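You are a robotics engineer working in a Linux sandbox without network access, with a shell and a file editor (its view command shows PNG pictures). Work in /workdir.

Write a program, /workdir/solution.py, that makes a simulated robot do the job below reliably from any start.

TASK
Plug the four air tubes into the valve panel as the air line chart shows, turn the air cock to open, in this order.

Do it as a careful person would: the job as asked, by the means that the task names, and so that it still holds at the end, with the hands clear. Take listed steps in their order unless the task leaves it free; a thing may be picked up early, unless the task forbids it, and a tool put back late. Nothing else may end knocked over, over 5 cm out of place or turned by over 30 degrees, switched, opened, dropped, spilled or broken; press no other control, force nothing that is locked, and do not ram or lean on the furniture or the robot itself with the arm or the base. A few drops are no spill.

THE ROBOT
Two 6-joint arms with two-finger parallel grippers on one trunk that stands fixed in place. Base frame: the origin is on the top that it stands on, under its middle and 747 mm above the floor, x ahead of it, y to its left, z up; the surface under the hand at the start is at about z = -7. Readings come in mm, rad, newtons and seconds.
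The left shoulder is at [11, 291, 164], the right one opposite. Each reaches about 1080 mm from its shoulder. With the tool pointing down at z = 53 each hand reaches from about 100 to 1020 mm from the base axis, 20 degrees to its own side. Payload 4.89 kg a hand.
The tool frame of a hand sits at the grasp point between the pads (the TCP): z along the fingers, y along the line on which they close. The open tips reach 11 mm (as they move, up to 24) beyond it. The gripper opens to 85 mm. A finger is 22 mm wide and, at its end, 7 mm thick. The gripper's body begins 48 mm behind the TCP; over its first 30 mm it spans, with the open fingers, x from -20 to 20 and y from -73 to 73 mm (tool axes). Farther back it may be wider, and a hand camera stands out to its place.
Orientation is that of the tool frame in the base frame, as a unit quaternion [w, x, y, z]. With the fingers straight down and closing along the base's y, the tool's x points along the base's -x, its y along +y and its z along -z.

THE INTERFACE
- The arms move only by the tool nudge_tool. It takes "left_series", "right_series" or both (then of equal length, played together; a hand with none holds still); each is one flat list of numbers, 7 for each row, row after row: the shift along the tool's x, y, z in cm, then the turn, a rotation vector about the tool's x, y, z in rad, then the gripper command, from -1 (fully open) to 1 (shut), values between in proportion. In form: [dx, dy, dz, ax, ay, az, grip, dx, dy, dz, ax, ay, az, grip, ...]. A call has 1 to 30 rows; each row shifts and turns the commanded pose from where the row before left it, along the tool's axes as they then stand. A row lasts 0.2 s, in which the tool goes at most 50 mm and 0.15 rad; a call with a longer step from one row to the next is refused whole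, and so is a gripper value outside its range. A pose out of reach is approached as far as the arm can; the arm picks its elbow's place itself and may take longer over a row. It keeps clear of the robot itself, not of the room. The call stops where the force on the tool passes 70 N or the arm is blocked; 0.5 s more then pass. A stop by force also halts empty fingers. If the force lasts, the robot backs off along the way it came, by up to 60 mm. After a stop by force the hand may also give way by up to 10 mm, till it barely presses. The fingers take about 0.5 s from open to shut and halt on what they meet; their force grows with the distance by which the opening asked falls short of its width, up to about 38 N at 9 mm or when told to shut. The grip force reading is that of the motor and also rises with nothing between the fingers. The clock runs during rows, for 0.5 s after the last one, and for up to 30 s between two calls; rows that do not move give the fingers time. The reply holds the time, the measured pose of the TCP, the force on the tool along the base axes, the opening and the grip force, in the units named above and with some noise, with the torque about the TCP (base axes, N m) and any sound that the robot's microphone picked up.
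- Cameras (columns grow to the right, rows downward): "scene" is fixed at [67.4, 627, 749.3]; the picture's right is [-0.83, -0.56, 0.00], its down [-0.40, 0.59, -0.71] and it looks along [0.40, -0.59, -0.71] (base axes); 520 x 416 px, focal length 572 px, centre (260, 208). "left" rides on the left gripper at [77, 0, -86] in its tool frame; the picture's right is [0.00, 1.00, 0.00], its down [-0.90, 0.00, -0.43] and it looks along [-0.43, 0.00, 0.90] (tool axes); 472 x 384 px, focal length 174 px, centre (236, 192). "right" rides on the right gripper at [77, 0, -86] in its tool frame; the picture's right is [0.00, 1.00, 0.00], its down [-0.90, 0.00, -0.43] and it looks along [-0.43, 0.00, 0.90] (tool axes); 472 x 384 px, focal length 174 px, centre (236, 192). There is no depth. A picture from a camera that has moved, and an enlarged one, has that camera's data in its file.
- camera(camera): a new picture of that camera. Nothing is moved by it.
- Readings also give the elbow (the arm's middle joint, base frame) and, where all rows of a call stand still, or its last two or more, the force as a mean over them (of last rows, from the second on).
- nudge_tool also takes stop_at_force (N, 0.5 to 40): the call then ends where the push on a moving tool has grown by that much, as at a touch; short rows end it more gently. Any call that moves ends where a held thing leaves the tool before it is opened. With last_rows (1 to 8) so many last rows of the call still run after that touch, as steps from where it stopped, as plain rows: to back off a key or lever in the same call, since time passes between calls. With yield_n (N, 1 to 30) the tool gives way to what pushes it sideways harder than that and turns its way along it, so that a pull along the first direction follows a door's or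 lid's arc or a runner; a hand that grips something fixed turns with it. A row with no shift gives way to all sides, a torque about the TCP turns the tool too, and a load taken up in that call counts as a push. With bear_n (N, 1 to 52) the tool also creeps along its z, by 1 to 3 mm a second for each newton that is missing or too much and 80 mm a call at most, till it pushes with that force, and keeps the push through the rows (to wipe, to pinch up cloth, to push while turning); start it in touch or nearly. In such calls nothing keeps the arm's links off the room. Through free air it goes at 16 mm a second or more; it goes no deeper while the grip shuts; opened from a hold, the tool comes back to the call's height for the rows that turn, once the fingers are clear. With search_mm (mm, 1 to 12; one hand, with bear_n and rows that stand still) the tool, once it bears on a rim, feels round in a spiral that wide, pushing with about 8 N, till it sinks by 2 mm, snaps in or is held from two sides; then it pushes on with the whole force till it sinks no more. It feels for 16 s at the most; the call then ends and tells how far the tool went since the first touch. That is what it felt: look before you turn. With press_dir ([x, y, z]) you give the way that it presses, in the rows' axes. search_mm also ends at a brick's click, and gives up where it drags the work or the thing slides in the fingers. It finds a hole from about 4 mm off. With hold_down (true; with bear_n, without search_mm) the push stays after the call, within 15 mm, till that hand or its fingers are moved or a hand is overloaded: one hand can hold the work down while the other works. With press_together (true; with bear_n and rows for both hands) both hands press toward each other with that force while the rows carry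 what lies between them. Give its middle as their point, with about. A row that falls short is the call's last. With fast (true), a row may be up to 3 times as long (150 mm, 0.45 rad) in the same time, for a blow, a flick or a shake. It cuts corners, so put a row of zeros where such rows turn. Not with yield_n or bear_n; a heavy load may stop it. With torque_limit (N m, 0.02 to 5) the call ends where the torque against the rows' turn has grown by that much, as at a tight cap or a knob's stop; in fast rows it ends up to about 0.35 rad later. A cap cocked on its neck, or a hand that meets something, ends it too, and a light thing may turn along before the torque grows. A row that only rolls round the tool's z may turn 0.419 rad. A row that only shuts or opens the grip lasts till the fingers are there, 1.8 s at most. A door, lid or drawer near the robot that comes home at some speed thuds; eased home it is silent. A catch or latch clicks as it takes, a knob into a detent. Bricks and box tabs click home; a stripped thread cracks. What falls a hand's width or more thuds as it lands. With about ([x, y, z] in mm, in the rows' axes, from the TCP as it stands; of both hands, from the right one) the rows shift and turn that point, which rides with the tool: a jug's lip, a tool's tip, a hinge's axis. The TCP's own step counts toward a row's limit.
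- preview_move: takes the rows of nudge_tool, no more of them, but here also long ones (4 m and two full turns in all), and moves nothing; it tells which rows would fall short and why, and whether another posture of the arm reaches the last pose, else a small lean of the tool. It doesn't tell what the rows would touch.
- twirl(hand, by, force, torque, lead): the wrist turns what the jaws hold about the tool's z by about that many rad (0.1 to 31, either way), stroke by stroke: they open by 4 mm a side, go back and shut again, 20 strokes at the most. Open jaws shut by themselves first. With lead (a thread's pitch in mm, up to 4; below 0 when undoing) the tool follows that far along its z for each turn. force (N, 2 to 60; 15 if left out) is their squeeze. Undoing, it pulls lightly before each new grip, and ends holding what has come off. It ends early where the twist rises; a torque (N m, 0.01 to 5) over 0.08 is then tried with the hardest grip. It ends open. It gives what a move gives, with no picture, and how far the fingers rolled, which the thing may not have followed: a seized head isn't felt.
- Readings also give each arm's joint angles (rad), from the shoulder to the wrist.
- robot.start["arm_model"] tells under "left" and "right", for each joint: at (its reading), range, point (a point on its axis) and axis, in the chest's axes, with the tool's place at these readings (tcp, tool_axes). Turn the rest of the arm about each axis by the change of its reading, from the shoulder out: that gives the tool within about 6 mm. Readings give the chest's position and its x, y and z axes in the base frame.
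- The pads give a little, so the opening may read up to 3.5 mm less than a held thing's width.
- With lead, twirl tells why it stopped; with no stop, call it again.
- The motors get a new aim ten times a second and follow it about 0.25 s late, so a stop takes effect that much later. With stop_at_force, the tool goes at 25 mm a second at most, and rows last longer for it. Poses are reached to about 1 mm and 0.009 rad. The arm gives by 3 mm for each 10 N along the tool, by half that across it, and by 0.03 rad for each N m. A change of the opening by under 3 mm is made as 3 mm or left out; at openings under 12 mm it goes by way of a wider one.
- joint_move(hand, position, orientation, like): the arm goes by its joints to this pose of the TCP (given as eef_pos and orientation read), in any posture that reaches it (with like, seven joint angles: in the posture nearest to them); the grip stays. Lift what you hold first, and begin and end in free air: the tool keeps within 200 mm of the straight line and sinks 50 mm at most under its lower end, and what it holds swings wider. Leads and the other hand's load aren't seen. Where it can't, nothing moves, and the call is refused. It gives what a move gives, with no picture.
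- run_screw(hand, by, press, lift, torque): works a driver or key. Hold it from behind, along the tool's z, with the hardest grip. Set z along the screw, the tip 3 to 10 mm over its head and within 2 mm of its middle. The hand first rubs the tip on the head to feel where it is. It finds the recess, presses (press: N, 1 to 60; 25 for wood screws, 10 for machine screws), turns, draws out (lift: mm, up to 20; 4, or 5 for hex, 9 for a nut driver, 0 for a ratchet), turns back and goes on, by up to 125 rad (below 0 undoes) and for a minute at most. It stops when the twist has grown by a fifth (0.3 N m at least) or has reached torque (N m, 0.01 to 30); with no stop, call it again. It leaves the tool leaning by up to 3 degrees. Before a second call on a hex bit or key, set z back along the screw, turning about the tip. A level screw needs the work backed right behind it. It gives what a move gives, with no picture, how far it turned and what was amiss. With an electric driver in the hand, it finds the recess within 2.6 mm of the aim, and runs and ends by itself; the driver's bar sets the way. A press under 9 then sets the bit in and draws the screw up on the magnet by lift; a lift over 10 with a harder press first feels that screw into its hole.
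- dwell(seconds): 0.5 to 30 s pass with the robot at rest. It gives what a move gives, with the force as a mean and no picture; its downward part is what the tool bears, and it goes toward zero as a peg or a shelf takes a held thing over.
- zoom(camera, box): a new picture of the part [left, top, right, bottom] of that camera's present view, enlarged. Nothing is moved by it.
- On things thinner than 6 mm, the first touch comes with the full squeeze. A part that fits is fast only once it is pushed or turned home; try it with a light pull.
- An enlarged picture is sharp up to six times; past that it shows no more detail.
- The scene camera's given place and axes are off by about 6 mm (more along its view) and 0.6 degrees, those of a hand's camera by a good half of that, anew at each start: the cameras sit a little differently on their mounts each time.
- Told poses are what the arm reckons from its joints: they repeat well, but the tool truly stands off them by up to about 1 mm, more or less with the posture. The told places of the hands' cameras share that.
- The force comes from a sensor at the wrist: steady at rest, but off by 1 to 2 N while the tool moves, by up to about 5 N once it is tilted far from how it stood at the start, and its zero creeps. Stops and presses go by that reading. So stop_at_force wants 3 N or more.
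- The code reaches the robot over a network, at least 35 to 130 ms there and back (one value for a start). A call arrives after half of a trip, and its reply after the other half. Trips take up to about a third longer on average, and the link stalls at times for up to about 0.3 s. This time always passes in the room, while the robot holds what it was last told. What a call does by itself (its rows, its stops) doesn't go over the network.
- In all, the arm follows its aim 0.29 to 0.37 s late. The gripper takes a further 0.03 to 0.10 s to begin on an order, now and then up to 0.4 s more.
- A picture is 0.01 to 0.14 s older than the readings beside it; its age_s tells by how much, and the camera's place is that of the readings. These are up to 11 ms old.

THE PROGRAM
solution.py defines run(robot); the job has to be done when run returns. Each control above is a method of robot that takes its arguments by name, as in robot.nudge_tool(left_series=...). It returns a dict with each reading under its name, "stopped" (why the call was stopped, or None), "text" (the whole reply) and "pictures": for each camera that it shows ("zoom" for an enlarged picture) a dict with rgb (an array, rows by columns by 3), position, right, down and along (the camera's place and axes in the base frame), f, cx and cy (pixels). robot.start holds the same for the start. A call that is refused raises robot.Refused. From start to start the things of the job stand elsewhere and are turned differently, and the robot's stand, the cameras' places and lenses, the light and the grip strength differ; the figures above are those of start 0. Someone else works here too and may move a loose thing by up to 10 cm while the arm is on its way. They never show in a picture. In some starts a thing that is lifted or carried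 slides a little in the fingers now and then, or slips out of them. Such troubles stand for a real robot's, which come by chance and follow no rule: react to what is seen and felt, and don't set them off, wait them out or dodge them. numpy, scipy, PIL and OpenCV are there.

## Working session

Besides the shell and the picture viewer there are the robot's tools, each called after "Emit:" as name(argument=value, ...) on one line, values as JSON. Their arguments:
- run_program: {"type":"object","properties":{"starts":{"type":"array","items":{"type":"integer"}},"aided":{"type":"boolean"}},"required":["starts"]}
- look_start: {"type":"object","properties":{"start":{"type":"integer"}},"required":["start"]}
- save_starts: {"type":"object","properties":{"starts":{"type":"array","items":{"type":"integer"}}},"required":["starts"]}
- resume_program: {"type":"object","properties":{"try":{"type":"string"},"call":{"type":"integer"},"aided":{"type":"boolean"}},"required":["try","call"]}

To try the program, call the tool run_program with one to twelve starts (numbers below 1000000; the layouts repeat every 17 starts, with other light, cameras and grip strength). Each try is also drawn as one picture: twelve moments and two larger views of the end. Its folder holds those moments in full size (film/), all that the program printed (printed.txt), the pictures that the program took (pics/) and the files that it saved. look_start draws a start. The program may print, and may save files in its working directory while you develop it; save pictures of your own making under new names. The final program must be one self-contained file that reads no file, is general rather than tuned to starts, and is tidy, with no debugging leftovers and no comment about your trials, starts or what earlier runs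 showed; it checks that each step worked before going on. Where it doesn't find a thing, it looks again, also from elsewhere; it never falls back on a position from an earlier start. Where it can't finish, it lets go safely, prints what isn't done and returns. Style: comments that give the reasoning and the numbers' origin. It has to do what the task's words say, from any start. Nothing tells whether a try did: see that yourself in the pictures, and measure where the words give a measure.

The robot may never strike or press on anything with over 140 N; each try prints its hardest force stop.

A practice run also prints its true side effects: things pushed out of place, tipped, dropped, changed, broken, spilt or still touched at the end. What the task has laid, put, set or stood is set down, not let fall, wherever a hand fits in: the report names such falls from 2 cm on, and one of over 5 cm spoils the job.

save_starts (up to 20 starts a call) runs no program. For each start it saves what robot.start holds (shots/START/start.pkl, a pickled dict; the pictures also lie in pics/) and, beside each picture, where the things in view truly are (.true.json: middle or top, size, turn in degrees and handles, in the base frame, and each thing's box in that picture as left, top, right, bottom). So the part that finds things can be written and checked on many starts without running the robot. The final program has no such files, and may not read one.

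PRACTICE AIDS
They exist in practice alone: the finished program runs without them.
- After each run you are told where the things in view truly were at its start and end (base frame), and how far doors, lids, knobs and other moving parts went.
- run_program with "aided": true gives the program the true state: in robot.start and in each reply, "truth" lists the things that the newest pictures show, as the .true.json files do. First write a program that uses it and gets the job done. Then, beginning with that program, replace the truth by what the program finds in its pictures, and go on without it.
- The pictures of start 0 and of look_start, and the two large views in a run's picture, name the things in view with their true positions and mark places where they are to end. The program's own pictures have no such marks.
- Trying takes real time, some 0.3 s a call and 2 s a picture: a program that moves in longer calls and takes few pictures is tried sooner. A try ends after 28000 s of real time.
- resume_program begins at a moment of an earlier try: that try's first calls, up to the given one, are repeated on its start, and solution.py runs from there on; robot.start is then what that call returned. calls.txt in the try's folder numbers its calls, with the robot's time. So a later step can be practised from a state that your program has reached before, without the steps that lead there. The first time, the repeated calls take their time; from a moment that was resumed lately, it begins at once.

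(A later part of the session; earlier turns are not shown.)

```bash
cd /workdir && cat src/p3_panel.py src/p4_chart.py src/p5_plug.py
```

```text
# --------------------------------------------------------------------------- finding the walls and the panel

def ramp(x, zero, one):
    return np.clip((x - zero) / (one - zero), 0, 1)


def hue_and_saturation(rgb):
    hsv = cv2.cvtColor(cv2.GaussianBlur(rgb.astype(np.float32) / 255, (0, 0), 0.6), cv2.COLOR_RGB2HSV)
    return hsv[..., 0], hsv[..., 1], hsv[..., 2]


def find_walls(picture, table):
    """The bench stands in a corner, and the walls' blue band begins where its top ends.  Gives
    (outward normal, distance from the trunk) of the wall ahead and of the one beside, if seen."""
    rgb = cv2.GaussianBlur(picture.rgb.astype(np.float32), (0, 0), 1.0) + 10
    warmth = np.where(picture.unhidden(), np.log(rgb[..., 0] / rgb[..., 2]), np.nan).astype(np.float32)
    step, best = 4.0, (150.0, [])       # so many mm of each wall's foot must show
    for yaw in np.arange(-45, 45.1, 0.5):
        walls, lengths = [], []
        for outward, nearest in ((level(yaw), 500), (level(yaw - 90), 380)):
            grid = level_grid((nearest + 300) * outward + table * UP, 300, 900, step, turn(UP, bearing(outward)))[:, ::3]
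            seen = picture.sample(warmth, grid, np.nan)
            # The step has to last for 30 mm on both sides, which the hose's edge does not.
            rows = np.lib.stride_tricks.sliding_window_view(seen, 17, axis=0)
            fall = np.nan_to_num(rows[..., [0, 4, 7]].min(-1) - rows[..., [9, 12, 16]].max(-1))
            length = 3 * step * ramp(fall, 0.05, 0.3).sum(1)
            walls.append((outward, nearest + step * (length.argmax() + 8)))
            lengths.append(length.max())
        if np.sqrt(np.prod(lengths)) > best[0]:
            best = (np.sqrt(np.prod(lengths)), walls)
    return best[1]


def plate_orange(rgb):
    hue, saturation, value = hue_and_saturation(rgb)
    return ramp(np.abs(wrap(hue - 15)), 18, 12) * ramp(saturation, 0.5, 0.62) * ramp(value, 0.12, 0.2)


def find_plate(picture, table):
    """The panel, to some mm, by matching its orange plate with the grey parts left out."""
    step, z = 3.0, table + 6
    orange = (2 * plate_orange(picture.rgb) - 0.6) * picture.unhidden()
    grid = level_grid(np.array([picture.at[0], picture.at[1], z]), 420, 600, step)
    seen = picture.sample(orange.astype(np.float32), grid)
    around = level_grid(np.zeros(3), 270, 390, step)
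    best = (0.0, None)
    for yaw in np.arange(-45, 45.1, 1.5):   # its labels face the robot
        q = around @ turn(UP, yaw)
        inside = [box_distance(q[..., :2], *np.array(b, float)[:, :2])
                  for b in (Panel.PLATE, Panel.BLOCK, *Panel.CYLINDERS)]
        model = np.where((inside[0] < 0) & (np.min(inside[1:], 0) > 0), 1.0, -1.0 * (inside[0] < 15))
        match = cv2.matchTemplate(seen, model.astype(np.float32), cv2.TM_CCORR) / np.abs(model).sum()
        i, j = np.unravel_index(match.argmax(), match.shape)
        if match[i, j] > best[0]:
            best = (match[i, j], Panel(grid[i, j] - around[0, 0] + (Panel.MOUTH_HEIGHT - 6) * UP, yaw))
    return best[1] if best[0] > 0.3 else None


def find_ring(picture, near, reach, scale):
    """The pixel at the middle of the port's bright rim within `reach` mm of `near`, or None."""
    step, radius = 0.25, Panel.RING_RADIUS * scale
    grid = level_grid(near, reach + 8, reach + 8, step)
    # In the logarithm of brightness the rim stands out as much in shade as in light.
    patch = picture.sample(np.log(picture.rgb.astype(np.float32).mean(2) + 25), grid, np.nan)
    angles = np.linspace(0, 2 * np.pi, 24, endpoint=False)
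    spokes = np.stack([np.cos(angles), np.sin(angles)], -1) / step
    n = int(8 / step)

    def around(r):
        return np.array([patch[n + i:len(patch) - n + i, n + j:len(patch) - n + j]
                         for i, j in np.round(r * spokes).astype(int)])

    rim = around(radius)
    # The collet outside the rim is always dark; the bore inside may catch the light.
    ridge = np.minimum(rim - around(radius + 1.5), rim - around(radius - 1.3) + 0.1)
    score = np.nan_to_num(np.sort(np.nan_to_num(ridge, nan=-1), 0)[3:12].mean(0))
    if score.max() < 0.12:
        return None
    middle = np.array(np.unravel_index(score.argmax(), score.shape), float) + n
    radii = radius + np.linspace(-0.9, 0.9, 19)
    for _ in range(3):
        profile = ndimage.map_coordinates(np.nan_to_num(patch), (middle + radii[:, None, None] * spokes).T, order=1)
        weight = np.maximum(profile - 0.5 * (profile.max(1) + profile[:, [0, -1]].max(1))[:, None], 0) + 1e-6
        off = (weight * radii).sum(1) / weight.sum(1)
        middle += 2 * ((off - off.mean())[:, None] * spokes).mean(0)
    return picture.project(grid[0, 0] + step * np.array([*middle, 0]))


def fit_panel(panel, sightings, hands):
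    """Fit the panel, each of its ports and both cameras' mounts to rings seen from many
    sides, as (picture, port name, pixel).  Gives the panel and the misses in mm."""
    sigma = np.array([3.5] * 3 + [0.35] * 3)    # how far a camera is said to sit off its mount

    def unpack(x):
        return Panel(x[:3], x[3], x[4] / 100, x[17:].reshape(-1, 2)), x[5:17].reshape(2, 6)

    def misses(x):
        trial, mounts = unpack(x)
        for picture in {s[0] for s in sightings}:
            picture.remount(mounts[hands.index(picture.hand)])
        return np.array([(picture.project(trial.ports[name]) - pixel)
                         * np.linalg.norm(trial.ports[name] - picture.at) / picture.f
                         for picture, name, pixel in sightings])

    def residuals(x):
        # Told poses are good to about 0.4 mm; the height is held loosely until two views fix it;
        # the ports keep to their rows but may be spaced otherwise along them.
        return np.concatenate([misses(x).ravel() / 0.4, (x[5:17].reshape(2, 6) / sigma).ravel(),
                               [(x[2] - panel.origin[2]) / 10, (x[4] - 100) / 6],
                               (x[17:].reshape(-1, 2) / [1.0, 3.0]).ravel()])

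    start = np.concatenate([panel.origin, [panel.yaw, 100 * panel.scale], *(h.mount for h in hands), np.zeros(16)])
    x = least_squares(residuals, start, loss="soft_l1", f_scale=2.0).x
    fitted, mounts = unpack(x)
    for hand, mount in zip(hands, mounts):
        hand.mount = mount
    return fitted, np.linalg.norm(misses(x), axis=1)


# --------------------------------------------------------------------------- reading the chart

# Hue and its tolerance, and the saturation at which a pixel counts half.  The table's own colour
# is warm, with a saturation of up to 0.4: red and yellow must exceed that, blue and green need not.
COLOURS = {"blue": (218, 24, 0.3), "yellow": (43, 17, 0.57), "red": (2, 18, 0.53), "green": (134, 30, 0.27)}


def colour_maps(picture):
    """For each of the tubes' colours, how clearly each pixel has it (0 to 1)."""
    hue, saturation, value = hue_and_saturation(picture.rgb)
    lit = ramp(value, 0.07, 0.13)
    return {colour: (lit * ramp(np.abs(wrap(hue - middle)), within + 4, within - 4)
                     * ramp(saturation, pale - 0.07, pale + 0.07)).astype(np.float32)
            for colour, (middle, within, pale) in COLOURS.items()}


def peaks(image, least, size):
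    """Indices of the local maxima that reach `least`, the highest first."""
    found = np.argwhere((image >= least) & (image == ndimage.maximum_filter(image, size)))
    return found[np.argsort(-image[tuple(found.T)])]


def read_chart(picture, room):
    """The chart and its wiring, {colour: (port, port)}, or None.

    It draws the ports as a row of eight dots in the panel's own order, each in the colour of
    its tube.  Any two dots are tried as the row's ends, which fixes the card's place and size."""
    names = list(Panel.PORTS)
    along, up = np.array([0.403, 0.247, 0.111, 0.037, -0.037, -0.111, -0.247, -0.403]), 0.449
    size = 4.0 * picture.f / 420   # a quarter of a dot, in pixels
    free = picture.unhidden()
    dots = [cv2.GaussianBlur(m * free, (0, 0), size) - cv2.GaussianBlur(m * free, (0, 0), 3 * size)
            for m in colour_maps(picture).values()]
    pixels = peaks(np.max(dots, 0), 0.25, int(4 * size) | 1)[:60, ::-1]
    dots = np.stack([ndimage.maximum_filter(d, 3) for d in dots], -1)
    feet, height = picture.on_level(pixels, room.table), picture.at[2] - room.table
    best = (0.25, None)
    for i, j in itertools.permutations(range(len(pixels)), 2):
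        span = np.linalg.norm(feet[i] - feet[j])
        width = span / (2 * along[0] + up * Chart.HEIGHT * span / height)
        yaw = bearing(feet[i] - feet[j]) - 90
        if not 330 < width < 520 or abs(wrap(yaw - room.panel.yaw)) > 50:
            continue
        middle = picture.on_level(pixels[[i, j]], room.table + up * Chart.HEIGHT * width).mean(0)
        chart = Chart(middle - up * width * (Chart.RIDGE * level(yaw) + Chart.HEIGHT * UP), yaw, width)
        seen = picture.sample(dots, chart.on_face(along, up))
        wiring = {colour: tuple(n for n, s in zip(names, seen) if s.argmax() == k)
                  for k, colour in enumerate(COLOURS)}
        # Each tube joins a valve (a digit) to a cylinder (a letter).
        if seen.max(1).min() > best[0] and all(sorted(map(str.isdigit, w)) == [False, True] for w in wiring.values()):
            best = (seen.max(1).min(), (chart, wiring))
    return best[1]


# --------------------------------------------------------------------------- plugs

PICK_GAP = 18.5     # 2.5 mm to spare on each side of a plug, and narrow between other tubes
FREE_GAP = 21.0     # enough to let go of a plug, and clear of the next port's
PAD_CORNER = np.array([-PAD_HALF_WIDTH, 0, tip_reach(13)])     # the lowest, as the hand leans to pick
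SLANTS = (45, 37, 53, 30)   # of the hand from the upright, over a plug that lies flat


def lowest_fingertip(pose):
    corners = list(itertools.product((-PAD_HALF_WIDTH, PAD_HALF_WIDTH),
                                     np.array([-1, 1]) * (PICK_GAP / 2 + PAD_THICKNESS), [PAD_CORNER[2]]))
    return pose.p[2] + np.min(corners @ pose.R[2])


class Plug(namedtuple("Plug", "colour centre nose")):
    """A plug: the middle of its coloured body, and the way its metal nipple points."""

    RADIUS, HALF, NIPPLE = 6.65, 11.2, 12.0
    # Points of its coloured outline, as (along the axis, aside, toward the rim's bulge): the body's
    # sides and front rim, then the collar behind it (radius 5, to -16) and the tube (radius 3).
    OUTLINE = np.array([(along, side * aside, out) for side in (-1, 1) for along, aside, out in (
        (-8, 6.65, 0), (-4, 6.65, 0), (0, 6.65, 0), (3, 6.65, 0), (6, 6.65, 0), (9, 6.65, 0),
        (11.2, 5.2, 4.1), (11.2, 4.0, 5.3), (11.2, 2.5, 6.2), (11.2, 0.8, 6.6),
        (-10.5, 5.9, -3.1), (-14, 5, 0), (-15.9, 4.1, -2.9), (-20, 3, 0), (-24, 3, 0), (-28, 3, 0), (-32, 3, 0))])

    @property
    def tip(self):
        return self.centre + (self.HALF + self.NIPPLE) * self.nose

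    @property
    def tilt(self):
        return np.degrees(np.arcsin(-self.nose[2]))

    def grips(self, table, slants=SLANTS):
        """Tool poses that hold it, the best first.  A pad's corner reaches just past the plug's
        underside, and a little behind its middle, so that the fingers end short of the port."""
        poses = []
        for spin, slant in itertools.product((0, 20, -20, 40, -40, 65, -65), slants):
            R = turn(self.nose, spin) @ attitude(bearing(self.nose) + 180, slant - self.tilt)
            back = np.interp(slant, (0, 30), (12, 2.5))     # upright pads lie along the whole body
            p = self.centre - back * self.nose + 6.5 * np.cross(self.nose, R[:, 1]) - R @ PAD_CORNER
            sunk = table + 0.7 - lowest_fingertip(Pose(p, R))
            # Only a plug that stands up off the table can be taken from aside.
            if spin == 0 or sunk < 1:
                poses.append(Pose(p + max(sunk, 0) * UP, R))
        return poses

    def way_out(self, R):
        """The way by which fingers with these axes come and go: the steepest that passes
        the plug on both sides, unless that runs along the tube."""
        up = unit(UP - R[..., 2, 1, None] * R[..., 1])
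        return np.where((up + R[..., 2]) @ self.nose[:, None] > 0, up, -R[..., 2])

    def in_tool(self, pose):
        return Plug(self.colour, (self.centre - pose.p) @ pose.R, self.nose @ pose.R)

    def in_room(self, pose):
        return Plug(self.colour, pose.p + pose.R @ self.centre, pose.R @ self.nose)

    def carried(self, tip, yaw, tilt=90.0):
        """For a plug given in the tool's frame: the pose that has its tip at this point, nose down by `tilt`."""
        R = attitude(yaw, np.degrees(np.arctan2(self.nose[2], self.nose[0])) - tilt)
        return Pose(tip - R @ self.tip, R)
```

```bash
cd /workdir && cat src/p6_sight.py src/p7_cock.py src/dev_*.py src/x_*.py
```

```text
# --------------------------------------------------------------------------- finding plugs

class Sight:
    """What one picture shows of the tubes: for each colour, how deep each pixel lies inside it."""

    def __init__(self, picture, room):
        self.picture, self.room = picture, room
        # The chart's drawing has the tubes' colours, the panel's orange and brass two of them.
        free = picture.unhidden() & ~picture.shade([room.chart.on_face([-0.5, 0.5, 0.5, -0.5], [0.09, 0.09, 1, 1])])
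        off_panel = ~picture.shade(room.panel.solids(1.5))
        self.clear = {colour: free & off_panel if colour in ("red", "yellow") else free for colour in COLOURS}
        self.maps = {colour: m * self.clear[colour] for colour, m in colour_maps(picture).items()}
        self.outlines = {}
        self.mm = (picture.at[2] - room.table) / max(-picture.axes[2, 2], 0.5) / picture.f    # a pixel, on the table

    def outline(self, colour):
        """Two layers: the signed distance (pixels) into the colour, and 1 where an edge of it would show."""
        if colour not in self.outlines:
            fine = cv2.resize(self.maps[colour], None, fx=2, fy=2, interpolation=cv2.INTER_LINEAR) > 0.5
            # Highlights leave streaks without colour, some 2 mm wide.
            size = int(5 / self.mm) | 1
            fine = cv2.morphologyEx(fine.astype(np.uint8), cv2.MORPH_CLOSE,
                                    cv2.getStructuringElement(cv2.MORPH_ELLIPSE, (size, size)))
            holes, _ = ndimage.label(fine == 0)
            fine[(np.bincount(holes.ravel()) < 20 * size ** 2)[holes]] = 1
            inside, outside = (cv2.distanceTransform(m, cv2.DIST_L2, cv2.DIST_MASK_PRECISE) for m in (fine, 1 - fine))
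            depth = cv2.resize(np.clip(inside - outside, -200, 200) / 2, None, fx=0.5, fy=0.5,
                               interpolation=cv2.INTER_AREA)
            others = np.max([m for name, m in self.maps.items() if name != colour], 0) > 0.5
            known = ndimage.binary_erosion(self.clear[colour] & ~others, iterations=2)
            self.outlines[colour] = np.dstack([depth, known]).astype(np.float32)
        return self.outlines[colour]

    def lumps(self, colour):
        """Pixels amid patches of the colour as thick as a plug.  A tube is half as thick."""
        depth = self.outline(colour)[..., 0] * self.mm
        found = peaks(cv2.GaussianBlur(np.maximum(depth, 0), (0, 0), 3 / self.mm), 2.7, int(16 / self.mm) | 1)
        return [at[::-1] for at in found if 4.2 < depth[tuple(at)] < 12][:8]

    def lying_across(self, colour):
        """The colours that fill a break in this colour's tube: those tubes lie on top of it."""
        labels, _ = ndimage.label(self.maps[colour] > 0.5, np.ones((3, 3)))
        areas = np.bincount(labels.ravel())[1:] * self.mm ** 2
        pieces = [np.argwhere(labels == k + 1) for k in np.argsort(-areas)[:6] if areas[k] > 50]
        across = set()
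        for a, b in itertools.combinations(pieces, 2):
            apart, nearest = cKDTree(a).query(b)
            if apart.min() * self.mm < 60:
                line = np.linspace(a[nearest[apart.argmin()]], b[apart.argmin()], 12)[2:-2].round().astype(int)
                across |= {other for other, m in self.maps.items()
                           if other != colour and m[tuple(line.T)].mean() > 0.4}
        return across

    def clutter(self, points, colour):
        """1 where another tube or something black (the hose) shows at these points; nan where they are hidden."""
        brightness = cv2.GaussianBlur(self.picture.rgb.max(2).astype(np.float32), (0, 0), 2 / self.mm)
        things = np.max([m for name, m in self.maps.items() if name != colour]
                        + [ramp(brightness / np.median(brightness), 0.36, 0.28).astype(np.float32)], 0)
        things[~self.clear["blue"]] = np.nan
        return self.picture.sample(things, points, np.nan)

    def filled(self, plug):
        """The part of the plug's body that shows its colour.  The plug may be a stack of many."""
        centre, nose = plug.centre[..., None, :], plug.nose[..., None, :]
        across = unit(np.cross(nose, centre - self.picture.at))
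        along, aside = np.array(list(itertools.product((-8, -4, 0, 4, 8), (-4.5, 0, 4.5)))).T[..., None]
        depth = self.picture.sample(self.outline(plug.colour), centre + along * nose + aside * across)[..., 0]
        return (depth > 0).mean(-1)

    def misfit(self, plug):
        """For points on the plug's outline: how far (mm) they lie inside its colour, and their weights.
        The plug may be a stack of many."""
        centre, nose = plug.centre[..., None, :], plug.nose[..., None, :]
        view = centre - self.picture.at
        across = unit(np.cross(nose, view))
        facing = (unit(view) * nose).sum(-1, keepdims=True)
        # An end's rim is on the outline with the half that appears to bulge away from the body.
        bulge = np.cross(across, nose) * -np.sign(facing)
        along, aside, out = Plug.OUTLINE.T[..., None]
        depth, known = np.moveaxis(self.picture.sample(
            self.outline(plug.colour), centre + along * nose + aside * across + out * bulge), -1, 0)
        # Where the plug faces the camera, its nipple hides the middle of the front rim.
        behind_nipple = (facing < -0.15) & (along > 0) & (np.abs(aside) < 3.6)
        # Seen at a slant, the body covers the first of what is behind it.
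        covered = (aside ** 2 < 25.5) & (along < 0) & (
            (-Plug.HALF - along) * np.sqrt(1 - facing ** 2) < (Plug.RADIUS - np.abs(aside) / 2 + out) * np.abs(facing))
        pixels = self.picture.project(centre + across) - self.picture.project(centre)
        return depth / np.linalg.norm(pixels, axis=-1), known * ~(behind_nipple | covered)[..., 0]


def fit_plug(guess, sights, any_way=True):
    """The plug whose outline best fits these sights, starting from a guess; and how well it fits (0 to 1)."""
    table = sights[0].room.table

    def match(plug):
        fits = [sight.misfit(plug) for sight in sights]
        good = sum((w * ramp(np.abs(d), 2.6, 0.7)).sum(-1) for d, w in fits)
        # What is hidden counts neither way, but half an outline is too little to go by.  Seen
        # end on, a plug is a mere disc that fits any lump, so a steep one must fit better.
        part = good / np.maximum(sum(w.sum(-1) for _, w in fits), len(Plug.OUTLINE))
        return part * np.max([sight.filled(plug) for sight in sights], 0) - 0.12 * plug.nose[..., 2] ** 2

    def unpack(x):
        return Plug(guess.colour, x[:3], unit(x[3:6]))

    def refine(start):
        weights = [sight.misfit(start)[1] for sight in sights]

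        def residuals(x):
            # x[6]: how much thicker it looks than it is.  Short of a second view, it lies on the table.
            plug = unpack(x)
            return np.concatenate([w * (sight.misfit(plug)[0] - x[6]) for sight, w in zip(sights, weights)] + [[
                10 * (np.linalg.norm(x[3:6]) - 1), 2 * x[6], 0.03 * (x[2] - table - Plug.RADIUS), 0.5 * x[5]]])

        steps = np.diag([0.4] * 3 + [0.03] * 3 + [0.2])     # wide enough to ride over the pixels' steps
        return unpack(least_squares(
            residuals, [*start.centre, *start.nose, 0.0],
            lambda x: np.column_stack([(residuals(x + d) - residuals(x - d)) / (2 * d.sum()) for d in steps]),
            loss="cauchy", f_scale=1.0, x_scale=steps.diagonal(), max_nfev=15).x)

    starts = [guess]
    if any_way:
        noses = np.array([np.cos(tilt) * level(way) - np.sin(tilt) * UP for tilt in np.radians([0, 25, 50, 75, -25])
                          for way in np.arange(0, 360, 15.0)])
        tries = Plug(guess.colour, np.concatenate([guess.centre + s * noses for s in (-3, 0, 3)]), np.tile(noses, (3, 1)))
        score = match(tries)
        if score.max() < 0.35:
            return guess, 0.0
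        best = {*np.argsort(-score)[:2], np.argmax(score * (tries.nose[:, 2] == 0))}
        starts = [Plug(guess.colour, tries.centre[i], tries.nose[i]) for i in best]
    best = refine(max(map(refine, starts), key=match))
    return best, float(match(best))


def find_plugs(sights, colour):
    """All plugs of this colour that the sights show, with how well each fits, the best first."""
    table = sights[0].room.table
    rays = [(sight.picture.at, sight.picture.ray(pixel)) for sight in sights for pixel in sight.lumps(colour)]
    places = []
    for (a, u), (b, v) in itertools.combinations(rays, 2):
        if np.linalg.norm(a - b) > 30 and u @ v < 0.995:
            s, t = np.linalg.lstsq(np.column_stack([u, -v]), b - a, rcond=None)[0]
            if np.linalg.norm(a + s * u - b - t * v) < 8 and -5 < a[2] + s * u[2] - table < 200:
                places.append((a + s * u + b + t * v) / 2)
    places += [a + u * (table + Plug.RADIUS - a[2]) / u[2] for a, u in rays]
    found = []
    for place in places:
        if all(np.linalg.norm(place - plug.centre) > 10 for plug, _ in found):
            plug, fit = fit_plug(Plug(colour, place, UP), sights)
            if fit > 0.7 and plug.centre[2] > table:
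                found.append((plug, fit))
    found.sort(key=lambda f: -f[1])
    return [(plug, fit) for i, (plug, fit) in enumerate(found)
            if all(np.linalg.norm(plug.centre - better.centre) > 20 for better, _ in found[:i])]


def crowding(plug, sights):
    """How much of the table under either fingertip is taken by other things (0 to 1)."""
    table = sights[0].room.table
    ahead = level(bearing(plug.nose))
    sides = np.array([level_grid(np.array([*plug.centre[:2], table + 4]) - 2.5 * ahead
                                 + side * (PICK_GAP + PAD_THICKNESS) / 2 * np.cross(UP, ahead),
                                 6, PAD_THICKNESS / 2, 1.0, turn(UP, bearing(ahead))) for side in (-1, 1)])
    # What is low shows there from every side; what hangs above it does not.
    seen = np.fmin.reduce([sight.clutter(sides, plug.colour) for sight in sights])
    plate = sights[0].room.panel.distance(sides) < 0
    # The fingers stay over the tubes if the plug is raised by as much as they are thick.
    raised = ramp(plug.centre[2] - table - Plug.RADIUS, 5, 9)
    return np.maximum(np.nan_to_num(seen), plate).mean((1, 2)).max() * (1 - 0.8 * raised)


# --------------------------------------------------------------------------- finding the air cock

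def find_cock(picture, panel):
    """From a picture taken right above it: the cock's axis, at the lever's height, and the
    lever's angle (0 is shut, across the pipe; 90 is open).  None if they don't show."""
    step = 0.4
    grid = level_grid(panel.place(Panel.COCK) + 5 * UP, 22, 22, step)
    # The head of the axis is a grey disc, 14 across, amid brass and orange.
    grey = ramp(picture.sample(hue_and_saturation(picture.rgb)[1], grid, 1.0), 0.6, 0.4).astype(np.float32)
    radius = np.linalg.norm(level_grid(np.zeros(3), 10, 10, step), axis=-1)
    disc, around = radius < 6.5, (radius > 7.5) & (radius < 10)
    match = cv2.matchTemplate(grey, (disc / disc.sum() - around / around.sum()).astype(np.float32), cv2.TM_CCORR)
    if match.max() < 0.4:
        return None
    head = grid[tuple(np.add(np.unravel_index(match.argmax(), match.shape), len(radius) // 2))]
    # The red sleeve differs little from the plate, but does so along both of its straight edges.
    angles = np.arange(-15, 105.1, 0.5)
    way, across = level(panel.yaw + 180 + angles)[:, None], level(panel.yaw + 270 + angles)[:, None]
    middle = head + way * np.linspace(*Panel.LEVER, 24)[:, None]
    rgb = cv2.GaussianBlur(picture.rgb.astype(np.float32), (0, 0), 1.0)
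    edges = []
    for side in (-1, 1):
        inner, outer = (picture.sample(rgb, middle + side * aside * across) for aside in (3.3, 6.2))
        edges.append(np.linalg.norm(inner - outer, axis=-1) / np.linalg.norm(inner + outer + 1, axis=-1))
    score = ndimage.uniform_filter1d(np.minimum(np.minimum(*edges), 0.08).mean(1), 5)
    if score.max() < 0.035:
        return None
    best = score > 0.9 * score.max()
    return head - 5 * UP, float(np.median(angles[best]))
def run(robot):
    global ROBOT
    robot=ROBOT=Logged(robot)
    try:
        job=Job(robot); job.rise(); job.find_panel(); pic=job.find_chart(); job.measure_ports()
        job.room.chart=read_chart(pic.remount(pic.hand.mount),job.room)[0]
        job.connect_tubes()
        job.open_cock(); job.hand.park()
    except Setback as e: note('GAVE UP',e); print('GAVE UP',e); job.hand.snap()
    finally: robot.save()


# ---- development only: log every call and reply
import pickle as _pk, time as _time, traceback as _tb
class Logged:
    def __init__(s, robot):
        s._r = robot; s.start = robot.start; s.Refused = robot.Refused; s.log = [('start', {}, robot.start)]; s.t0 = _time.time(); s.truth = robot.start.get('truth')
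    def __getattr__(s, name):
        f = getattr(s._r, name)
        def call(**k):
            r = f(**k); s.log.append((name, k, r))
            if r.get('truth') is not None: s.truth = r['truth']
            return r
        return call
    def save(s):
        _pk.dump(s.log, open('log.pkl', 'wb')); print('real time', round(_time.time() - s.t0), 'cpu', round(_time.process_time()))


def note(*a): open('notes.txt','a').write(' '.join(map(str,(len(ROBOT.log)-1,*a)))+'\n')
def TRUTH(p,pose=None):
    T=ROBOT.truth or []; out=[]
    for t in T:
        if t['name']==p.colour+' air plug':
            c=np.array(t['centre']); tube=[u for u in T if u['name']==p.colour+' air tube']
            if not tube: continue
            n=unit(c-min((np.array(k) for k in tube[0]['corners']),key=lambda k:np.linalg.norm(k-c))); out.append((c-3.3*n,n,t['tilt']))
    if not out: return ''
    c,n,t=min(out,key=lambda q:np.linalg.norm(q[0]-p.centre)); d=c-p.centre
    if pose is not None:
        away=unit(pose.R[:,2]*[-1,-1,0]); return f'true-model away {d@away:.1f} side {d@pose.R[:,1]:.1f} up {d[2]:.1f} tilt {t} nose.away {np.degrees(n@away):.0f}'
    return f'err {np.linalg.norm(d):.1f} dz {d[2]:.1f} ang {np.degrees(np.arccos(n@p.nose)):.0f}'

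def tplugs(colour):
    T=ROBOT.truth; out=[]
    for t in T:
        if t['name']==colour+' air plug':
            c=np.array(t['centre']); tube=[u for u in T if u['name']==colour+' air tube']
            n=unit(c-min((np.array(k) for k in tube[0]['corners']),key=lambda k:np.linalg.norm(k-c))) if tube and 'corners' in tube[0] else UP
            out.append(Plug(colour,c-3.3*n,n))
    return out
def tchart(): return [(t['centre'],t['yaw'],t['tilt']) for t in ROBOT.truth if 'chart' in t['name']]


ARM_MODEL={'left': {'at': [-0.21904, 0.09268, 0.0, 1.40516, 1.49592, 1.5708, -0.21782], 'range': [[-2.96706, 2.96706], [-1.65806, 1.95477], [0.0, 0.0], [0.03491, 2.86234], [-1.15192, 4.76475], [-2.96706, 2.96706], [-3.05433, 3.05433]], 'point': [[60.0, 420.0, 0.0], [90.0, 285.3, 0.0], [90.0, 285.3, 0.0], [99.9, 421.7, 423.2], [481.5, 506.7, 451.8], [509.1, 382.7, 451.8], [606.5, 404.4, 351.6]], 'axis': [[0.0, 0.0, -1.0], [-0.2173, 0.9761, 0.0], [0.0, 0.0, 0.0], [-0.2173, 0.9761, 0.0], [0.2173, -0.9761, 0.0], [0.9761, 0.2173, -0.0018], [0.0018, 0.0003, 1.0]], 'slides': [False, False, False, False, False, False, False], 'tcp': [606.3, 404.4, 209.6], 'tool_axes': [[-1.0, -0.0012, 0.0018], [-0.0012, 1.0, -0.0003], [-0.0018, -0.0003, -1.0]]}, 'right': {'at': [0.20298, 0.0391, 0.0, 1.63904, 1.67901, 1.57027, 0.20246], 'range': [[-2.96706, 2.96706], [-1.65806, 1.95477], [0.0, 0.0], [0.03491, 2.86234], [-1.15192, 4.76475], [-2.96706, 2.96706], [-3.05433, 3.05433]], 'point': [[60.0, -420.0, 0.0], [32.2, -284.8, 0.0], [32.2, -284.8, 0.0], [74.8, -409.8, 424.7], [456.6, -331.2, 382.7], [430.9, -206.8, 382.7], [529.0, -186.6, 282.8]], 'axis': [[0.0, 0.0, 1.0], [-0.2017, 0.9795, 0.0], [0.0, 0.0, 0.0], [-0.2017, 0.9795, 0.0], [0.2017, -0.9795, 0.0], [-0.9795, -0.2017, -0.0009], [0.0008, 0.0007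, -1.0]], 'slides': [False, False, False, False, False, False, False], 'tcp': [529.1, -186.5, 140.8], 'tool_axes': [[-1.0, -0.0005, -0.0008], [-0.0005, 1.0, 0.0007], [0.0008, 0.0007, -1.0]]}}
def resumed(robot):
    global ROBOT
    robot.start.setdefault('arm_model',ARM_MODEL)
    robot.start['pictures']={n:robot.camera(camera=n)['pictures'][n] for n in('left','right')}
    robot.start.update({k:v for k,v in robot.dwell(seconds=0.5).items() if k!='pictures'})
    ROBOT=Logged(robot); job=Job(ROBOT)
    for h in job.hands: h.gap=0 if h.read('grip_force')>10 else h.opening
    return job
def run(robot):
    global ROBOT
    robot=ROBOT=Logged(robot)
    try:
        job=Job(robot); job.rise(); job.find_panel(); pic=job.find_chart(); job.measure_ports()
        room=job.room; panel=room.panel; L,R=job.hands
        chart=room.chart=read_chart(pic.remount(pic.hand.mount),job.room)[0]
        note('walls',room.walls,R.rest.p,'chart',chart.on_face(0,0)+chart.axes[:,0]*chart.DEPTH*chart.width/2,chart.yaw,chart.width,tchart())
        R.park()
        far=max(tplugs('green'),key=lambda p:panel.local(p.centre)[0])
        if panel.local(far.centre)[0]<350:
            plug=max([p for p in plugs if p.colour=='green'],key=lambda p:p.centre[1])
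            job.take_turn(L); held=job.pick(L,plug)
            def rep(tag):
                robot.camera(camera='scene'); L.send(STILL)
                h=held.in_room(L.pose); f=max(tplugs('green'),key=lambda p:np.linalg.norm(p.centre-h.centre)); d=f.centre-h.tip
                note(tag,'free: r',round(np.hypot(*d[:2])),'brg',round(bearing(d)-panel.yaw),'dz',round(d[2]),'z',round(f.centre[2]-room.table),'tilt',round(f.tilt),'nosebrg',round(bearing(f.nose)-panel.yaw),'local',panel.local(f.centre).round())
            port=panel.ports['B']
            def at(r,b,z,tilt,yaw=None):
                p=port+r*level(panel.yaw+b); p[2]=room.table+z
                return held.carried(p,panel.yaw+(b if yaw is None else yaw),tilt)
            for tilt,zs in ((0,(150,250,320,380)),(45,(300,220,160))):
                for z in zs:
                    L.reach(at(150,-10,z,tilt,-90),step=25); rep(f'tilt {tilt} z {z}')
            L.reach(at(150,-10,300,45,-90),at(110,-45,300,45),step=25); rep('over')
            L.reach(at(110,-45,100,45),step=25); rep('down')
            seat=held.carried(port,panel.yaw-180+25); away=unit(seat.R[:,2]*[-1,-1,0])
            L.reach(shifted(seat,30*UP+80*away),step=25); rep('pre')
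            L.reach(shifted(seat,20*UP),shifted(seat,6*UP),step=15,within=.6); rep('hover')
            job.push_home(L,held,seat); rep('in')
            L.set_gap(FREE_GAP); pose=L.pose
            L.reach(shifted(pose,-30*pose.R[:,2]),shifted(pose,40*UP+90*away),step=20); rep('out')
        else:
            g=[q for q in far.grips(room.table,(30,15,0,-15)) if R.clearance(q,PICK_GAP,True)>3][0]
            Rh=attitude(chart.yaw-90,-38,-30); note('y',Rh[:,1]@chart.axes,'z',Rh[:,2]@chart.axes)
            edge=chart.on_face(0.5,0.19); hold=Pose(edge-2*Rh[:,2],Rh); note('hold clearance',L.clearance(hold,30,True))
            L.gap=34; L.travel(shifted(hold,60*chart.axes[:,1])); L.snap(edge,60)
            L.reach(shifted(hold,35*chart.axes[:,1])); L.reach(hold,step=10); L.set_gap(0); note('pinch',L.opening,L.read('force'),tchart())
            L.station=L.pose
            R.gap=PICK_GAP+6; R.travel(shifted(g,60*UP),shifted(g,10*UP)); R.move(g,step=3,stop_at_force=5); R.set_gap(0); note('grip',R.opening,R.angles(g))
            corner=chart.on_face(-.5,0); way=level(chart.yaw-90-4)
            start=shifted(R.pose,6*UP); R.reach(start)
            n=np.linalg.norm((far.centre-corner)[:2]); end=corner+way*n; end[2]=start.p[2]
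            goal=Pose(end,attitude(chart.yaw+90-4,R.angles(g)[1])); R.reach(goal,step=15)
            for d in range(0,100,7):
                r=R.move(shifted(goal,d*way),step=5,stop_at_force=25); R.send(STILL)
                note('pull',d,R.read('force'),L.read('force'),R.opening,bool(r['stopped']),tchart(),[panel.local(p.centre)[:2].round().tolist() for p in tplugs('green')])
                if np.linalg.norm(R.read('force'))>50: break
            robot.camera(camera='scene'); R.snap()
            R.set_gap(30); R.move(shifted(R.pose,200*UP)); R.move(Pose(corner+[-60,-40,150],attitude(0))); R.snap(corner,100)
            L.set_gap(34); L.move(shifted(hold,60*chart.axes[:,1])); note(tchart()); L.snap()
    except Setback as e: note('GAVE UP',e); print('GAVE UP',e); job.hand.snap()
    finally: robot.save()

def note(*a): pass
def run(robot):
    import pickle,time
    job=Job(robot); job.rise()
    L,R=job.hands
    L.reach(L.rest,within=10)
    rng=np.random.default_rng(0); data=[]; t0=time.time()
    for hand in (L,R):
        n=0
        while n<(500 if hand is L else 200):
            p=np.array([rng.uniform(60,380),hand.side*rng.uniform(-150,450),rng.uniform(10,300)])
            goal=Pose(p,attitude(rng.uniform(-180,180),rng.uniform(-50,50),rng.uniform(-15,15)))
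            j,_=hand.solve(goal)
            if hand.slack(j)<2: continue
            poses=hand.between(hand.pose,goal,25,7)
            if len(poses.p)>30 or hand.slack(hand.solve(poses)[0]).min()<2: continue
            rows=[]; now=hand.pose; gap=[85,18][n%2]
            for q,Q in zip(*poses):
                rows+=[*((q-now.p)@now.R/10),*Rotation.from_matrix(now.R.T@Q).as_rotvec(),1-2*gap/85]; now=Pose(q,Q)
            r=robot.preview_move(**{hand.name+'_series':[float(v) for v in rows]}); n+=1
            data.append((hand.name,gap,tuple(poses),{k:v for k,v in r.items() if k!='pictures'}))
    print(time.time()-t0)
    pickle.dump((data,{k:v for k,v in robot.start.items() if k!='pictures'}),open('prev.pkl','wb'))
def run(robot):
    job=resumed(robot); L,R=job.hands; table=-7.5
    far=max(tplugs('green'),key=lambda p:p.centre[0])
    Rg=attitude(bearing(far.nose)+180); at=far.centre-30*far.nose; at[2]=table+1+24
    g=Pose(at,Rg); R.gap=24; R.reach(shifted(g,200*UP),shifted(g,15*UP)); R.move(g,step=3,stop_at_force=5); R.set_gap(0); print('grip',R.opening)
    corner=np.array([520.,1,at[2]+4]); way=level(9-90+3); n=np.linalg.norm((at-corner)[:2])
    R.reach(shifted(R.pose,4*UP),Pose(corner+n*way,attitude(99)),step=15); p0=R.pose.p
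    for f in (20,28,34,34,40,40,46,46,52,52):
        r=R.send(STILL*3,bear_n=f,press_dir=(way@R.pose.R).tolist()); d=(R.pose.p-p0)@way
        print(f,r['time_s'],round(d,1),r['right_force'],R.opening,r['stopped'],r.get('heard'),[t['centre'] for t in r['truth'] if t['name'] in('green air plug','air line chart')])
        if d>70 or R.opening<2: break
    robot.camera(camera='scene')
    R.set_gap(24); R.move(shifted(R.pose,200*UP)); R.gap=85; R.move(Pose(corner+[0,-40,150],attitude(0))); R.snap(corner,100)
    L.set_gap(34); L.move(shifted(L.pose,60*level(99)))
```

```bash
cd /workdir && cat src/p8_job.py
```

```text
# --------------------------------------------------------------------------- the job

STILL = [[0] * 6] * 3
LEVER_GAP = 26.0    # 8 mm to spare on each side of the lever
OPEN_ENOUGH = 86.0  # its angle is read to about a degree
SPAN = 295.0    # how far from its port the free end of a half-plugged tube comes to lie


class Job:
    def __init__(self, robot):
        self.robot, self.room, self.readings = robot, Room(), dict(robot.start)
        self.hands = [Hand(name, robot, self.readings, self.room) for name in ("left", "right")]
        self.hands[0].other, self.hands[1].other = self.hands[::-1]
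        self.hand = self.hands[0]   # whose turn it is
        self.wiring = None
        self.misses = []            # (plug, hand) of picks that came to nothing

    def take_turn(self, hand):
        """Make way for this hand."""
        hand.other.park()
        self.hand = hand
        return hand

    # ---- getting to know the place

    def rise(self):
        """Straight up from wherever the hands start, over all that stands on the table, then out to
        rest, as far as the walls allow.  The right hand looks for them before and after it rises."""
        room = self.room
        room.walls = find_walls(self.hands[1].snap(), room.table)
        for hand in self.hands:
            hand.reach(Pose(np.array([*hand.pose.p[:2], hand.rest.p[2]]), hand.pose.R), within=10)
        room.walls = room.walls or find_walls(self.hands[1].snap(), room.table)
        for hand in self.hands:
            while hand.clearance(hand.rest) < 5 and abs(hand.rest.p[1]) > 200:
                hand.rest = hand.station = shifted(hand.rest, (0, -20 * hand.side, 0))
            hand.reach(hand.rest, within=10)

    def find_panel(self):
        for hand, eye in ((self.hands[0], (260, 30, 470)), (self.hands[1], (260, -60, 520)),
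                          (self.hands[0], (330, 200, 560))):
            self.take_turn(hand)
            eye = np.array(eye, float)
            if hand.go_to_first(hand.eye_pose(eye, eye * [1, 1, 0], yaw, 0) for yaw in (0, 20, -20)):
                self.room.panel = find_plate(hand.snap(), self.room.table)
                if self.room.panel:
                    return
        raise Setback("the valve panel was not found")

    def find_chart(self):
        """The chart stands beyond the tubes and faces the panel.  Gives the picture that showed it."""
        panel = self.room.panel
        target = panel.place((330, 0, 40))
        for hand, aside in itertools.product((self.hand, self.hand.other), (0, -110, 110)):
            self.take_turn(hand)
            eye = panel.place((60, aside, 400))
            if hand.go_to_first(hand.eye_pose(eye, target, panel.yaw + yaw, 5) for yaw in (0, 20, -20)):
                picture = hand.snap(target, 300)
                found = read_chart(picture, self.room)
                if found:
                    self.room.chart, self.wiring = found
                    return picture
        raise Setback("the air line chart was not found")

    def sight_ports(self, hand, names, yaw, lean, sightings, reach):
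        """Look at these ports between the open fingers, the sight leaning toward the camera's side."""
        panel = self.room.panel
        target = np.mean([panel.ports[name] for name in names], 0)
        poses = []
        for distance, swing, part in itertools.product((190, 220), (0, 20, -20, 40, -40), (1, 0.5)):
            bearing_ = panel.yaw + yaw + swing
            sight = np.cos(np.radians(part * lean)) * UP - np.sin(np.radians(part * lean)) * level(bearing_)
            poses.append(hand.eye_pose(target + distance * sight, target, bearing_, 22))
        if not hand.go_to_first(poses):
            return
        picture = hand.snap(target, 80)
        for name in names:
            pixel = find_ring(picture, panel.ports[name], reach, panel.scale)
            if pixel is not None:
                sightings.append((picture, name, pixel))

    def measure_ports(self):
        """Place the ports to a fraction of a mm.  A camera sits some mm off its told place, so
        each hand looks from several sides, which tells its mount apart from the ports' places."""
        sightings = []
        for hand, cylinder in zip(self.hands, ("AB", "CD")):
            self.take_turn(hand)
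            views = [("1234", 50, 0), ("1234", -20, -18), ("1234", -95, 15), (cylinder, -130, 10), ("1234", -170, 35)]
            for i, (names, yaw, lean) in enumerate(views):
                self.sight_ports(hand, names, hand.side * yaw, lean, sightings, 14 if i < 2 else 12)
                if sightings:
                    self.room.panel, miss = fit_panel(self.room.panel, sightings, self.hands)
        note("ports", len(sightings), miss.max().round(2), miss.mean().round(2), self.room.panel.scale)
        self.room.table = self.room.panel.origin[2] - Panel.MOUTH_HEIGHT * self.room.panel.scale

    # ---- finding plugs

    def survey(self, round_):
        """Sights of the table between the panel and the chart from two places; each round has others."""
        hand, panel = self.hand, self.room.panel
        hand.gap = FULL_GAP
        eyes = [((110, 110, 400), (220, -110, 380)), ((230, 200, 380), (100, -200, 400)),
                ((30, 40, 400), (280, -40, 380))][round_ % 3]
        sights = []
        for eye in sorted(map(panel.place, eyes), key=lambda e: np.linalg.norm(e - hand.pose.p)):
            target = panel.place((170, panel.local(eye)[1], -50))
            if hand.go_to_first(hand.eye_pose(eye + rise * UP, target, panel.yaw + yaw, 4)
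                                for rise in (0, 60) for yaw in (0, 20, -20)):
                sights += [Sight(hand.snap(panel.place((170, aside, -50)), 230), self.room) for aside in (210, -210)]
        return sights

    def loose_plugs(self, sights):
        plugs = []
        for colour in COLOURS:
            wanted = len(self.free_ports(colour))
            if wanted and sights:
                seated = [self.room.panel.ports[port] + Plug.HALF * UP for port in self.room.seated]
                plugs += [plug for plug, _ in find_plugs(sights, colour)
                          if all(np.linalg.norm(plug.centre - at) > 15 for at in seated)][:wanted]
        return plugs

    def look_closely(self, hand, plug):
        """Measure the plug from the side and from between the fingers.  Ends just over it."""
        grip, _ = self.best_grip(hand, plug)
        yaw, panel = hand.angles(grip)[0], self.room.panel
        views = [np.cos(lean) * UP + side * np.sin(lean) * level(yaw + 90)
                 for lean in np.radians([30, 18]) for side in (1, -1)]
        # The panel should be neither in front of the plug nor behind it.
        views.sort(key=lambda v: -min(9, panel.distance(plug.centre + np.outer(np.arange(-20, 70, 5), v)).min()))
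        hand.gap = FULL_GAP
        sights = []
        if hand.go_to_first(hand.eye_pose(plug.centre + distance * view, plug.centre, yaw + swing, 15)
                            for view in views for distance in (260, 320) for swing in (0, 30, -30)):
            sights.append(Sight(hand.snap(plug.centre, 50), self.room))
        hand.gap = PICK_GAP
        hand.travel(shifted(grip, 60 * UP), shifted(grip, 25 * UP))
        sights.append(Sight(hand.snap(plug.centre, 42), self.room))
        found, fit = fit_plug(plug, sights, any_way=False)
        if fit < 0.85:
            found, fit = max([(found, fit)] + find_plugs(sights, plug.colour), key=lambda f: f[1])
        note("close", round(fit, 2), (found.centre - plug.centre).round(1), round(crowding(found, sights), 2), TRUTH(found))
        if fit < 0.72 or sights[-1].filled(found) < 0.7:
            raise Setback(f"the {plug.colour} plug is not where it was seen")
        return found

    # ---- choosing

    def free_ports(self, colour):
        return [port for port in self.wiring[colour] if port not in self.room.seated]

    def port_for(self, plug, plugs):
        """The end that lies to the left goes into the left one of its two ports."""
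        ports, left = self.free_ports(plug.colour), self.room.panel.axes[:, 1]
        partners = [other for other in plugs if other.colour == plug.colour and other is not plug]
        outward = plug.centre - partners[0].centre if partners else plug.nose
        return ports[0] if outward @ left > 0 else ports[-1]

    def best_grip(self, hand, plug):
        """The first grip with room to spare, else the least tight; and the room it leaves."""
        grips = plug.grips(self.room.table)
        spare = np.min([hand.clearance(shifted(stacked(grips), z * UP), PICK_GAP, True) for z in (0, 30, 60)], 0)
        best = np.argmax(np.minimum(spare, 6) - 0.01 * np.arange(len(grips)))
        return grips[best], spare[best]

    def best_seat(self, hand, held, port, grip):
        """The pose that sets a held plug on the port's mouth, the hand leaning toward the chart, away
        from the other ports and their tubes; the room it leaves; and how far the hand turns to it."""
        panel = self.room.panel
        outward = 1 if port == self.wiring[held.colour][0] else -1     # away from the tube's other port
        seats = [held.carried(panel.ports[port], panel.yaw + 180 + outward * swing)
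                 for swing in (15, 25, 5, -5, 35, -15, -25, 45, -35)]
        poses = stacked(seats)
        away = unit(poses.R[..., 2] * [-1, -1, 0])
        spare = np.min([hand.clearance(shifted(poses, offset), FREE_GAP, True)
                        for offset in (-13 * UP, 25 * UP, 30 * UP + 80 * away)], 0)
        # Turning the long way round would wind the tube about the fingers.
        turns = np.abs([hand.angles(seat)[0] - hand.angles(grip)[0] for seat in seats])
        spare = np.minimum(spare, 175 - turns)
        best = np.argmax(np.minimum(spare, 6) - 0.01 * np.arange(len(seats)))
        return seats[best], spare[best], turns[best]

    def options(self, plugs, sights):
        """(merit, plug, hand, port) for each way to go on, the best first."""
        panel = self.room.panel
        loose = {colour for colour in COLOURS if len(self.free_ports(colour)) == 2}
        under = {colour: loose & set().union(*(s.lying_across(colour) for s in sights)) for colour in loose}
        ports = [self.port_for(plug, plugs) for plug in plugs]
        ease = []   # of taking each plug with each hand
        for plug, port in zip(plugs, ports):
            ease.append({})
            for hand in self.hands:
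                grip, spare = self.best_grip(hand, plug)
                _, spare_there, turns = self.best_seat(hand, plug.in_tool(grip), port, grip)
                spare = min(spare, spare_there)
                misses = sum(np.linalg.norm(plug.centre - missed.centre) < 12 and (1 if by is hand else 0.6)
                             for missed, by in self.misses)
                if spare > 0:
                    ease[-1][hand] = (min(spare, 6) - 6 - 40 * crowding(plug, sights) - 35 * misses
                                      - 0.3 * max(0, turns - 110) + 3 * (hand.side * plug.nose @ panel.axes[:, 1] > 0))
        options = []
        for plug, port, hands in zip(plugs, ports, ease):
            # Near tubes go first, for the far ones are drawn across their places.
            merit = -0.05 * panel.local(plug.centre)[0]
            partners = [(other, e) for other, e in zip(plugs, ease) if other.colour == plug.colour and other is not plug]
            if plug.colour not in loose:
                merit += 60     # finish a tube before the next is laid over it
            else:
                # A tube that lies on top of this one would be carried along.
                merit -= 45 * len(under[plug.colour]) + 15 * (not partners)
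                for other, other_ease in partners:
                    # The other end stays put, or is drawn in to the length that the arching tube spans.
                    span = panel.local(other.centre)[:2] - Panel.PORTS[port]
                    length = np.linalg.norm(span)
                    lands = (Panel.PORTS[port] + span * min(1, SPAN / length))[0]
                    merit -= 0.3 * max(0, 110 - lands) + 0.04 * abs(length - SPAN)
                    if length < SPAN + 30:
                        merit += max([-30, *other_ease.values()])
            options += [(merit + e + (hand is self.hand), plug, hand, port) for hand, e in hands.items()]
        return sorted(options, key=lambda option: -option[0])

    # ---- plugging in

    def pick(self, hand, plug):
        """Grip the plug and lift it a little; gives it in the tool's frame."""
        plug = self.look_closely(hand, plug)
        grip, spare = self.best_grip(hand, plug)
        if spare < 0:
            raise Setback(f"no room for the {hand.name} hand at the {plug.colour} plug")
        over = shifted(grip, 16 * UP)
        if hand.off_by(over) > 20:
            hand.reach(shifted(hand.pose, 25 * UP), shifted(grip, 50 * UP), step=20)
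        hand.reach(over, step=10, twist=4, within=0.8)
        # A plug that lies flat is taken as low as can be: down to the table, then just off it.
        flat = (grip.p + grip.R @ PAD_CORNER)[2] < self.room.table + 2
        for _ in range(3):
            touch = hand.move(shifted(grip, -5 * flat * UP), step=2, stop_at_force=5)["stopped"]
            note("descent", bool(touch), flat, round(hand.pose.p[2] - grip.p[2], 1))
            if not touch or hand.pose.p[2] - grip.p[2] < 2.2:
                break
            # A finger stands on a tube beside the plug: opening sweeps that tube aside.
            hand.set_gap(PICK_GAP + 22)
            hand.reach(shifted(grip, 16 * UP), step=10)
            hand.set_gap(PICK_GAP)
        else:
            raise Setback(f"the fingers find no room beside the {plug.colour} plug")
        if touch or flat:
            hand.move(shifted(hand.pose, 1.2 * UP) if touch else grip)
        self.taken_from = hand.pose
        held = plug.in_tool(hand.pose)
        held = Plug(held.colour, held.centre * [1, 0, 1], unit(held.nose * [1, 0, 1]))    # the jaws centre it
        hand.set_gap(0)
        self.check_hold(hand)
        hand.reach(shifted(hand.pose, 50 * UP), step=15)
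        self.check_hold(hand)
        return held

    @staticmethod
    def check_hold(hand):
        if not 11.5 < hand.opening < 15.5:
            raise Setback(f"the {hand.name} hand holds no plug (opening {hand.opening} mm)")

    def push_home(self, hand, held, seat):
        """Feel for the bore and push; tells whether the plug clicked in."""
        # Push fits take up to 45 N, but much less keeps the plug from sliding in the fingers.
        for force, search in ((32, 6), (52, 2)):
            reply = hand.send(STILL, bear_n=force, search_mm=search, press_dir=held.nose.tolist())
            off = hand.pose.p - seat.p
            note("push", force, reply.get("heard"), reply.get(f"the {hand.name} tool went since the first touch"),
                 round(-off[2], 1), round(off @ unit(seat.R[:, 2] * [-1, -1, 0]), 1), round(off @ seat.R[:, 1], 1), (reply["stopped"] or "")[28:70])
            if "snap" in str(reply.get("heard")):
                return True
            if off[2] > -4:
                break
        return False

    def plug_in(self, hand, held, port):
        seat, _, _ = self.best_seat(hand, held, port, hand.pose)
        away = unit(seat.R[:, 2] * [-1, -1, 0])
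        hand.travel(shifted(seat, 30 * UP + 80 * away), step=25)
        self.check_hold(hand)
        hand.reach(shifted(seat, 20 * UP), shifted(seat, 6 * UP), step=15, within=0.6)
        self.check_hold(hand)
        hand.snap(held.in_room(hand.pose).tip, 28)
        note("hover", TRUTH(held.in_room(hand.pose), hand.pose))
        if not self.push_home(hand, held, seat):
            raise Setback(f"the {held.colour} plug did not click into port {port}")
        self.room.seated[port] = held.colour
        hand.leash = None
        hand.set_gap(FREE_GAP)
        pose = hand.pose
        hand.reach(shifted(pose, -30 * pose.R[:, 2]), shifted(pose, 40 * UP + 90 * away), step=20)

    def recover(self, hand):
        """After a setback: lay down what the hand holds where it was taken, let go and rise."""
        if hand.gap == 0 and hand.opening > 4 and hand.off_by(self.taken_from) > 5:
            hand.move(shifted(hand.pose, 30 * UP), step=10)
            hand.travel(shifted(self.taken_from, 50 * UP), step=25)
            hand.move(self.taken_from, step=4, stop_at_force=5)
        hand.leash = None
        if hand.gap < FULL_GAP:
            hand.set_gap(PICK_GAP + 8)
            hand.move(shifted(hand.pose, 60 * UP), step=20)

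    def connect_tubes(self):
        blind = setbacks = 0
        while len(self.room.seated) < len(Panel.PORTS):
            sights = self.survey(blind)
            plugs = self.loose_plugs(sights)
            options = self.options(plugs, sights)
            note("seen", [(p.colour[0], *self.room.panel.local(p.centre)[:2].round().astype(int).tolist(), round(p.tilt)) for p in plugs])
            if not options:
                blind += 1
                if blind > 3:
                    raise Setback("no loose plug was found where a hand can take it")
                continue
            blind = 0
            merit, plug, hand, port = options[0]
            note("next", plug.colour, round(merit), hand.name, port)
            self.take_turn(hand)
            try:
                held = self.pick(hand, plug)
                anchors = set(self.wiring[plug.colour]) & set(self.room.seated)
                hand.leash = self.room.panel.ports[anchors.pop()] if anchors else None
                self.plug_in(hand, held, port)
            except Setback as setback:
                note("SETBACK", setback)
                self.misses.append((plug, hand))
                self.recover(hand)
                setbacks += 1
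                if setbacks > 5:
                    raise

    # ---- the air cock

    def see_cock(self, hand):
        """The cock's axis and its lever's angle."""
        panel = self.room.panel
        near = panel.place(Panel.COCK)
        hand.gap = FULL_GAP
        for height in (240, 300, 360):
            if hand.go_to_first(hand.eye_pose(near + height * UP, near, panel.yaw + yaw, inward)
                                for yaw in (45, 0, 90, 135, -45, 180, -90, -135) for inward in (12, 0)):
                found = find_cock(hand.snap(near, 85), panel)
                if found:
                    return found
        raise Setback("the air cock was not found")

    def lever_grip(self, axis, angle, flip, slant):
        """The pose that holds the lever amid its sleeve.  The fingers lean in the lever's plane."""
        way = self.room.panel.yaw + angle
        R = attitude(way + 180 * flip, slant * (1 - 2 * flip))
        return Pose(axis - 45 * level(way) - 13 * R[:, 2], R)

    def best_lever_grip(self, axis, angle):
        """The hand, and its way of holding the lever, with room all the way round."""
        ways = list(itertools.product((0, 15, 30, -15, 42), self.hands[::-1], (0, 1)))
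        spare = []
        for slant, hand, flip in ways:
            poses = [self.lever_grip(axis, a, flip, slant) for a in np.linspace(angle, 93, 12)]
            sweep = abs(hand.angles(poses[-1])[0] - hand.angles(poses[0])[0])
            poses += [shifted(poses[i], 60 * UP) for i in (0, -1)]
            spare.append(min(hand.clearance(stacked(poses), LEVER_GAP, True).min(), 150 - sweep))
        best = np.argmax(np.minimum(spare, 6) - 0.01 * np.arange(len(ways)))
        note("cock", best, np.round(spare))
        if spare[best] < -2:
            raise Setback("neither hand has room to turn the air cock")
        return ways[best]

    def open_cock(self):
        _, hand, _ = self.best_lever_grip(self.room.panel.place(Panel.COCK), 0)
        axis, angle = self.see_cock(self.take_turn(hand))
        if angle < OPEN_ENOUGH:
            slant, hand, flip = self.best_lever_grip(axis, angle)
            grip = self.lever_grip(axis, angle, flip, slant)
            self.take_turn(hand).gap = LEVER_GAP
            hand.travel(shifted(grip, 60 * UP), shifted(grip, 30 * UP))
            hand.reach(grip, step=5, stop_at_force=8)
            hand.set_gap(0)
            note("lever", hand.opening, hand.read("force"), hand.off_by(grip))
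            if not 7 < hand.opening < 12:
                raise Setback("the fingers did not close on the lever")
            # The arm gives under a stiff lever, so it is led a little past its stop at 90.
            for low, high in ((angle, max(angle, 80)), (max(angle, 80), 93)):
                r = hand.move(*(self.lever_grip(axis, a, flip, slant) for a in np.linspace(low, high, int((high - low) / 4) + 2)[1:]))
                note("turn", hand.opening, hand.read("force"), hand.read("torque"), r["stopped"], r.get("heard"))
                if r["stopped"]:
                    break
            hand.set_gap(LEVER_GAP)
            hand.reach(shifted(hand.pose, 60 * UP), step=20)
            angle = self.see_cock(hand)[1]
        note("angle", angle)
        if angle < OPEN_ENOUGH:
            raise Setback(f"the air cock stands at {angle:.0f} of 90 degrees")
```

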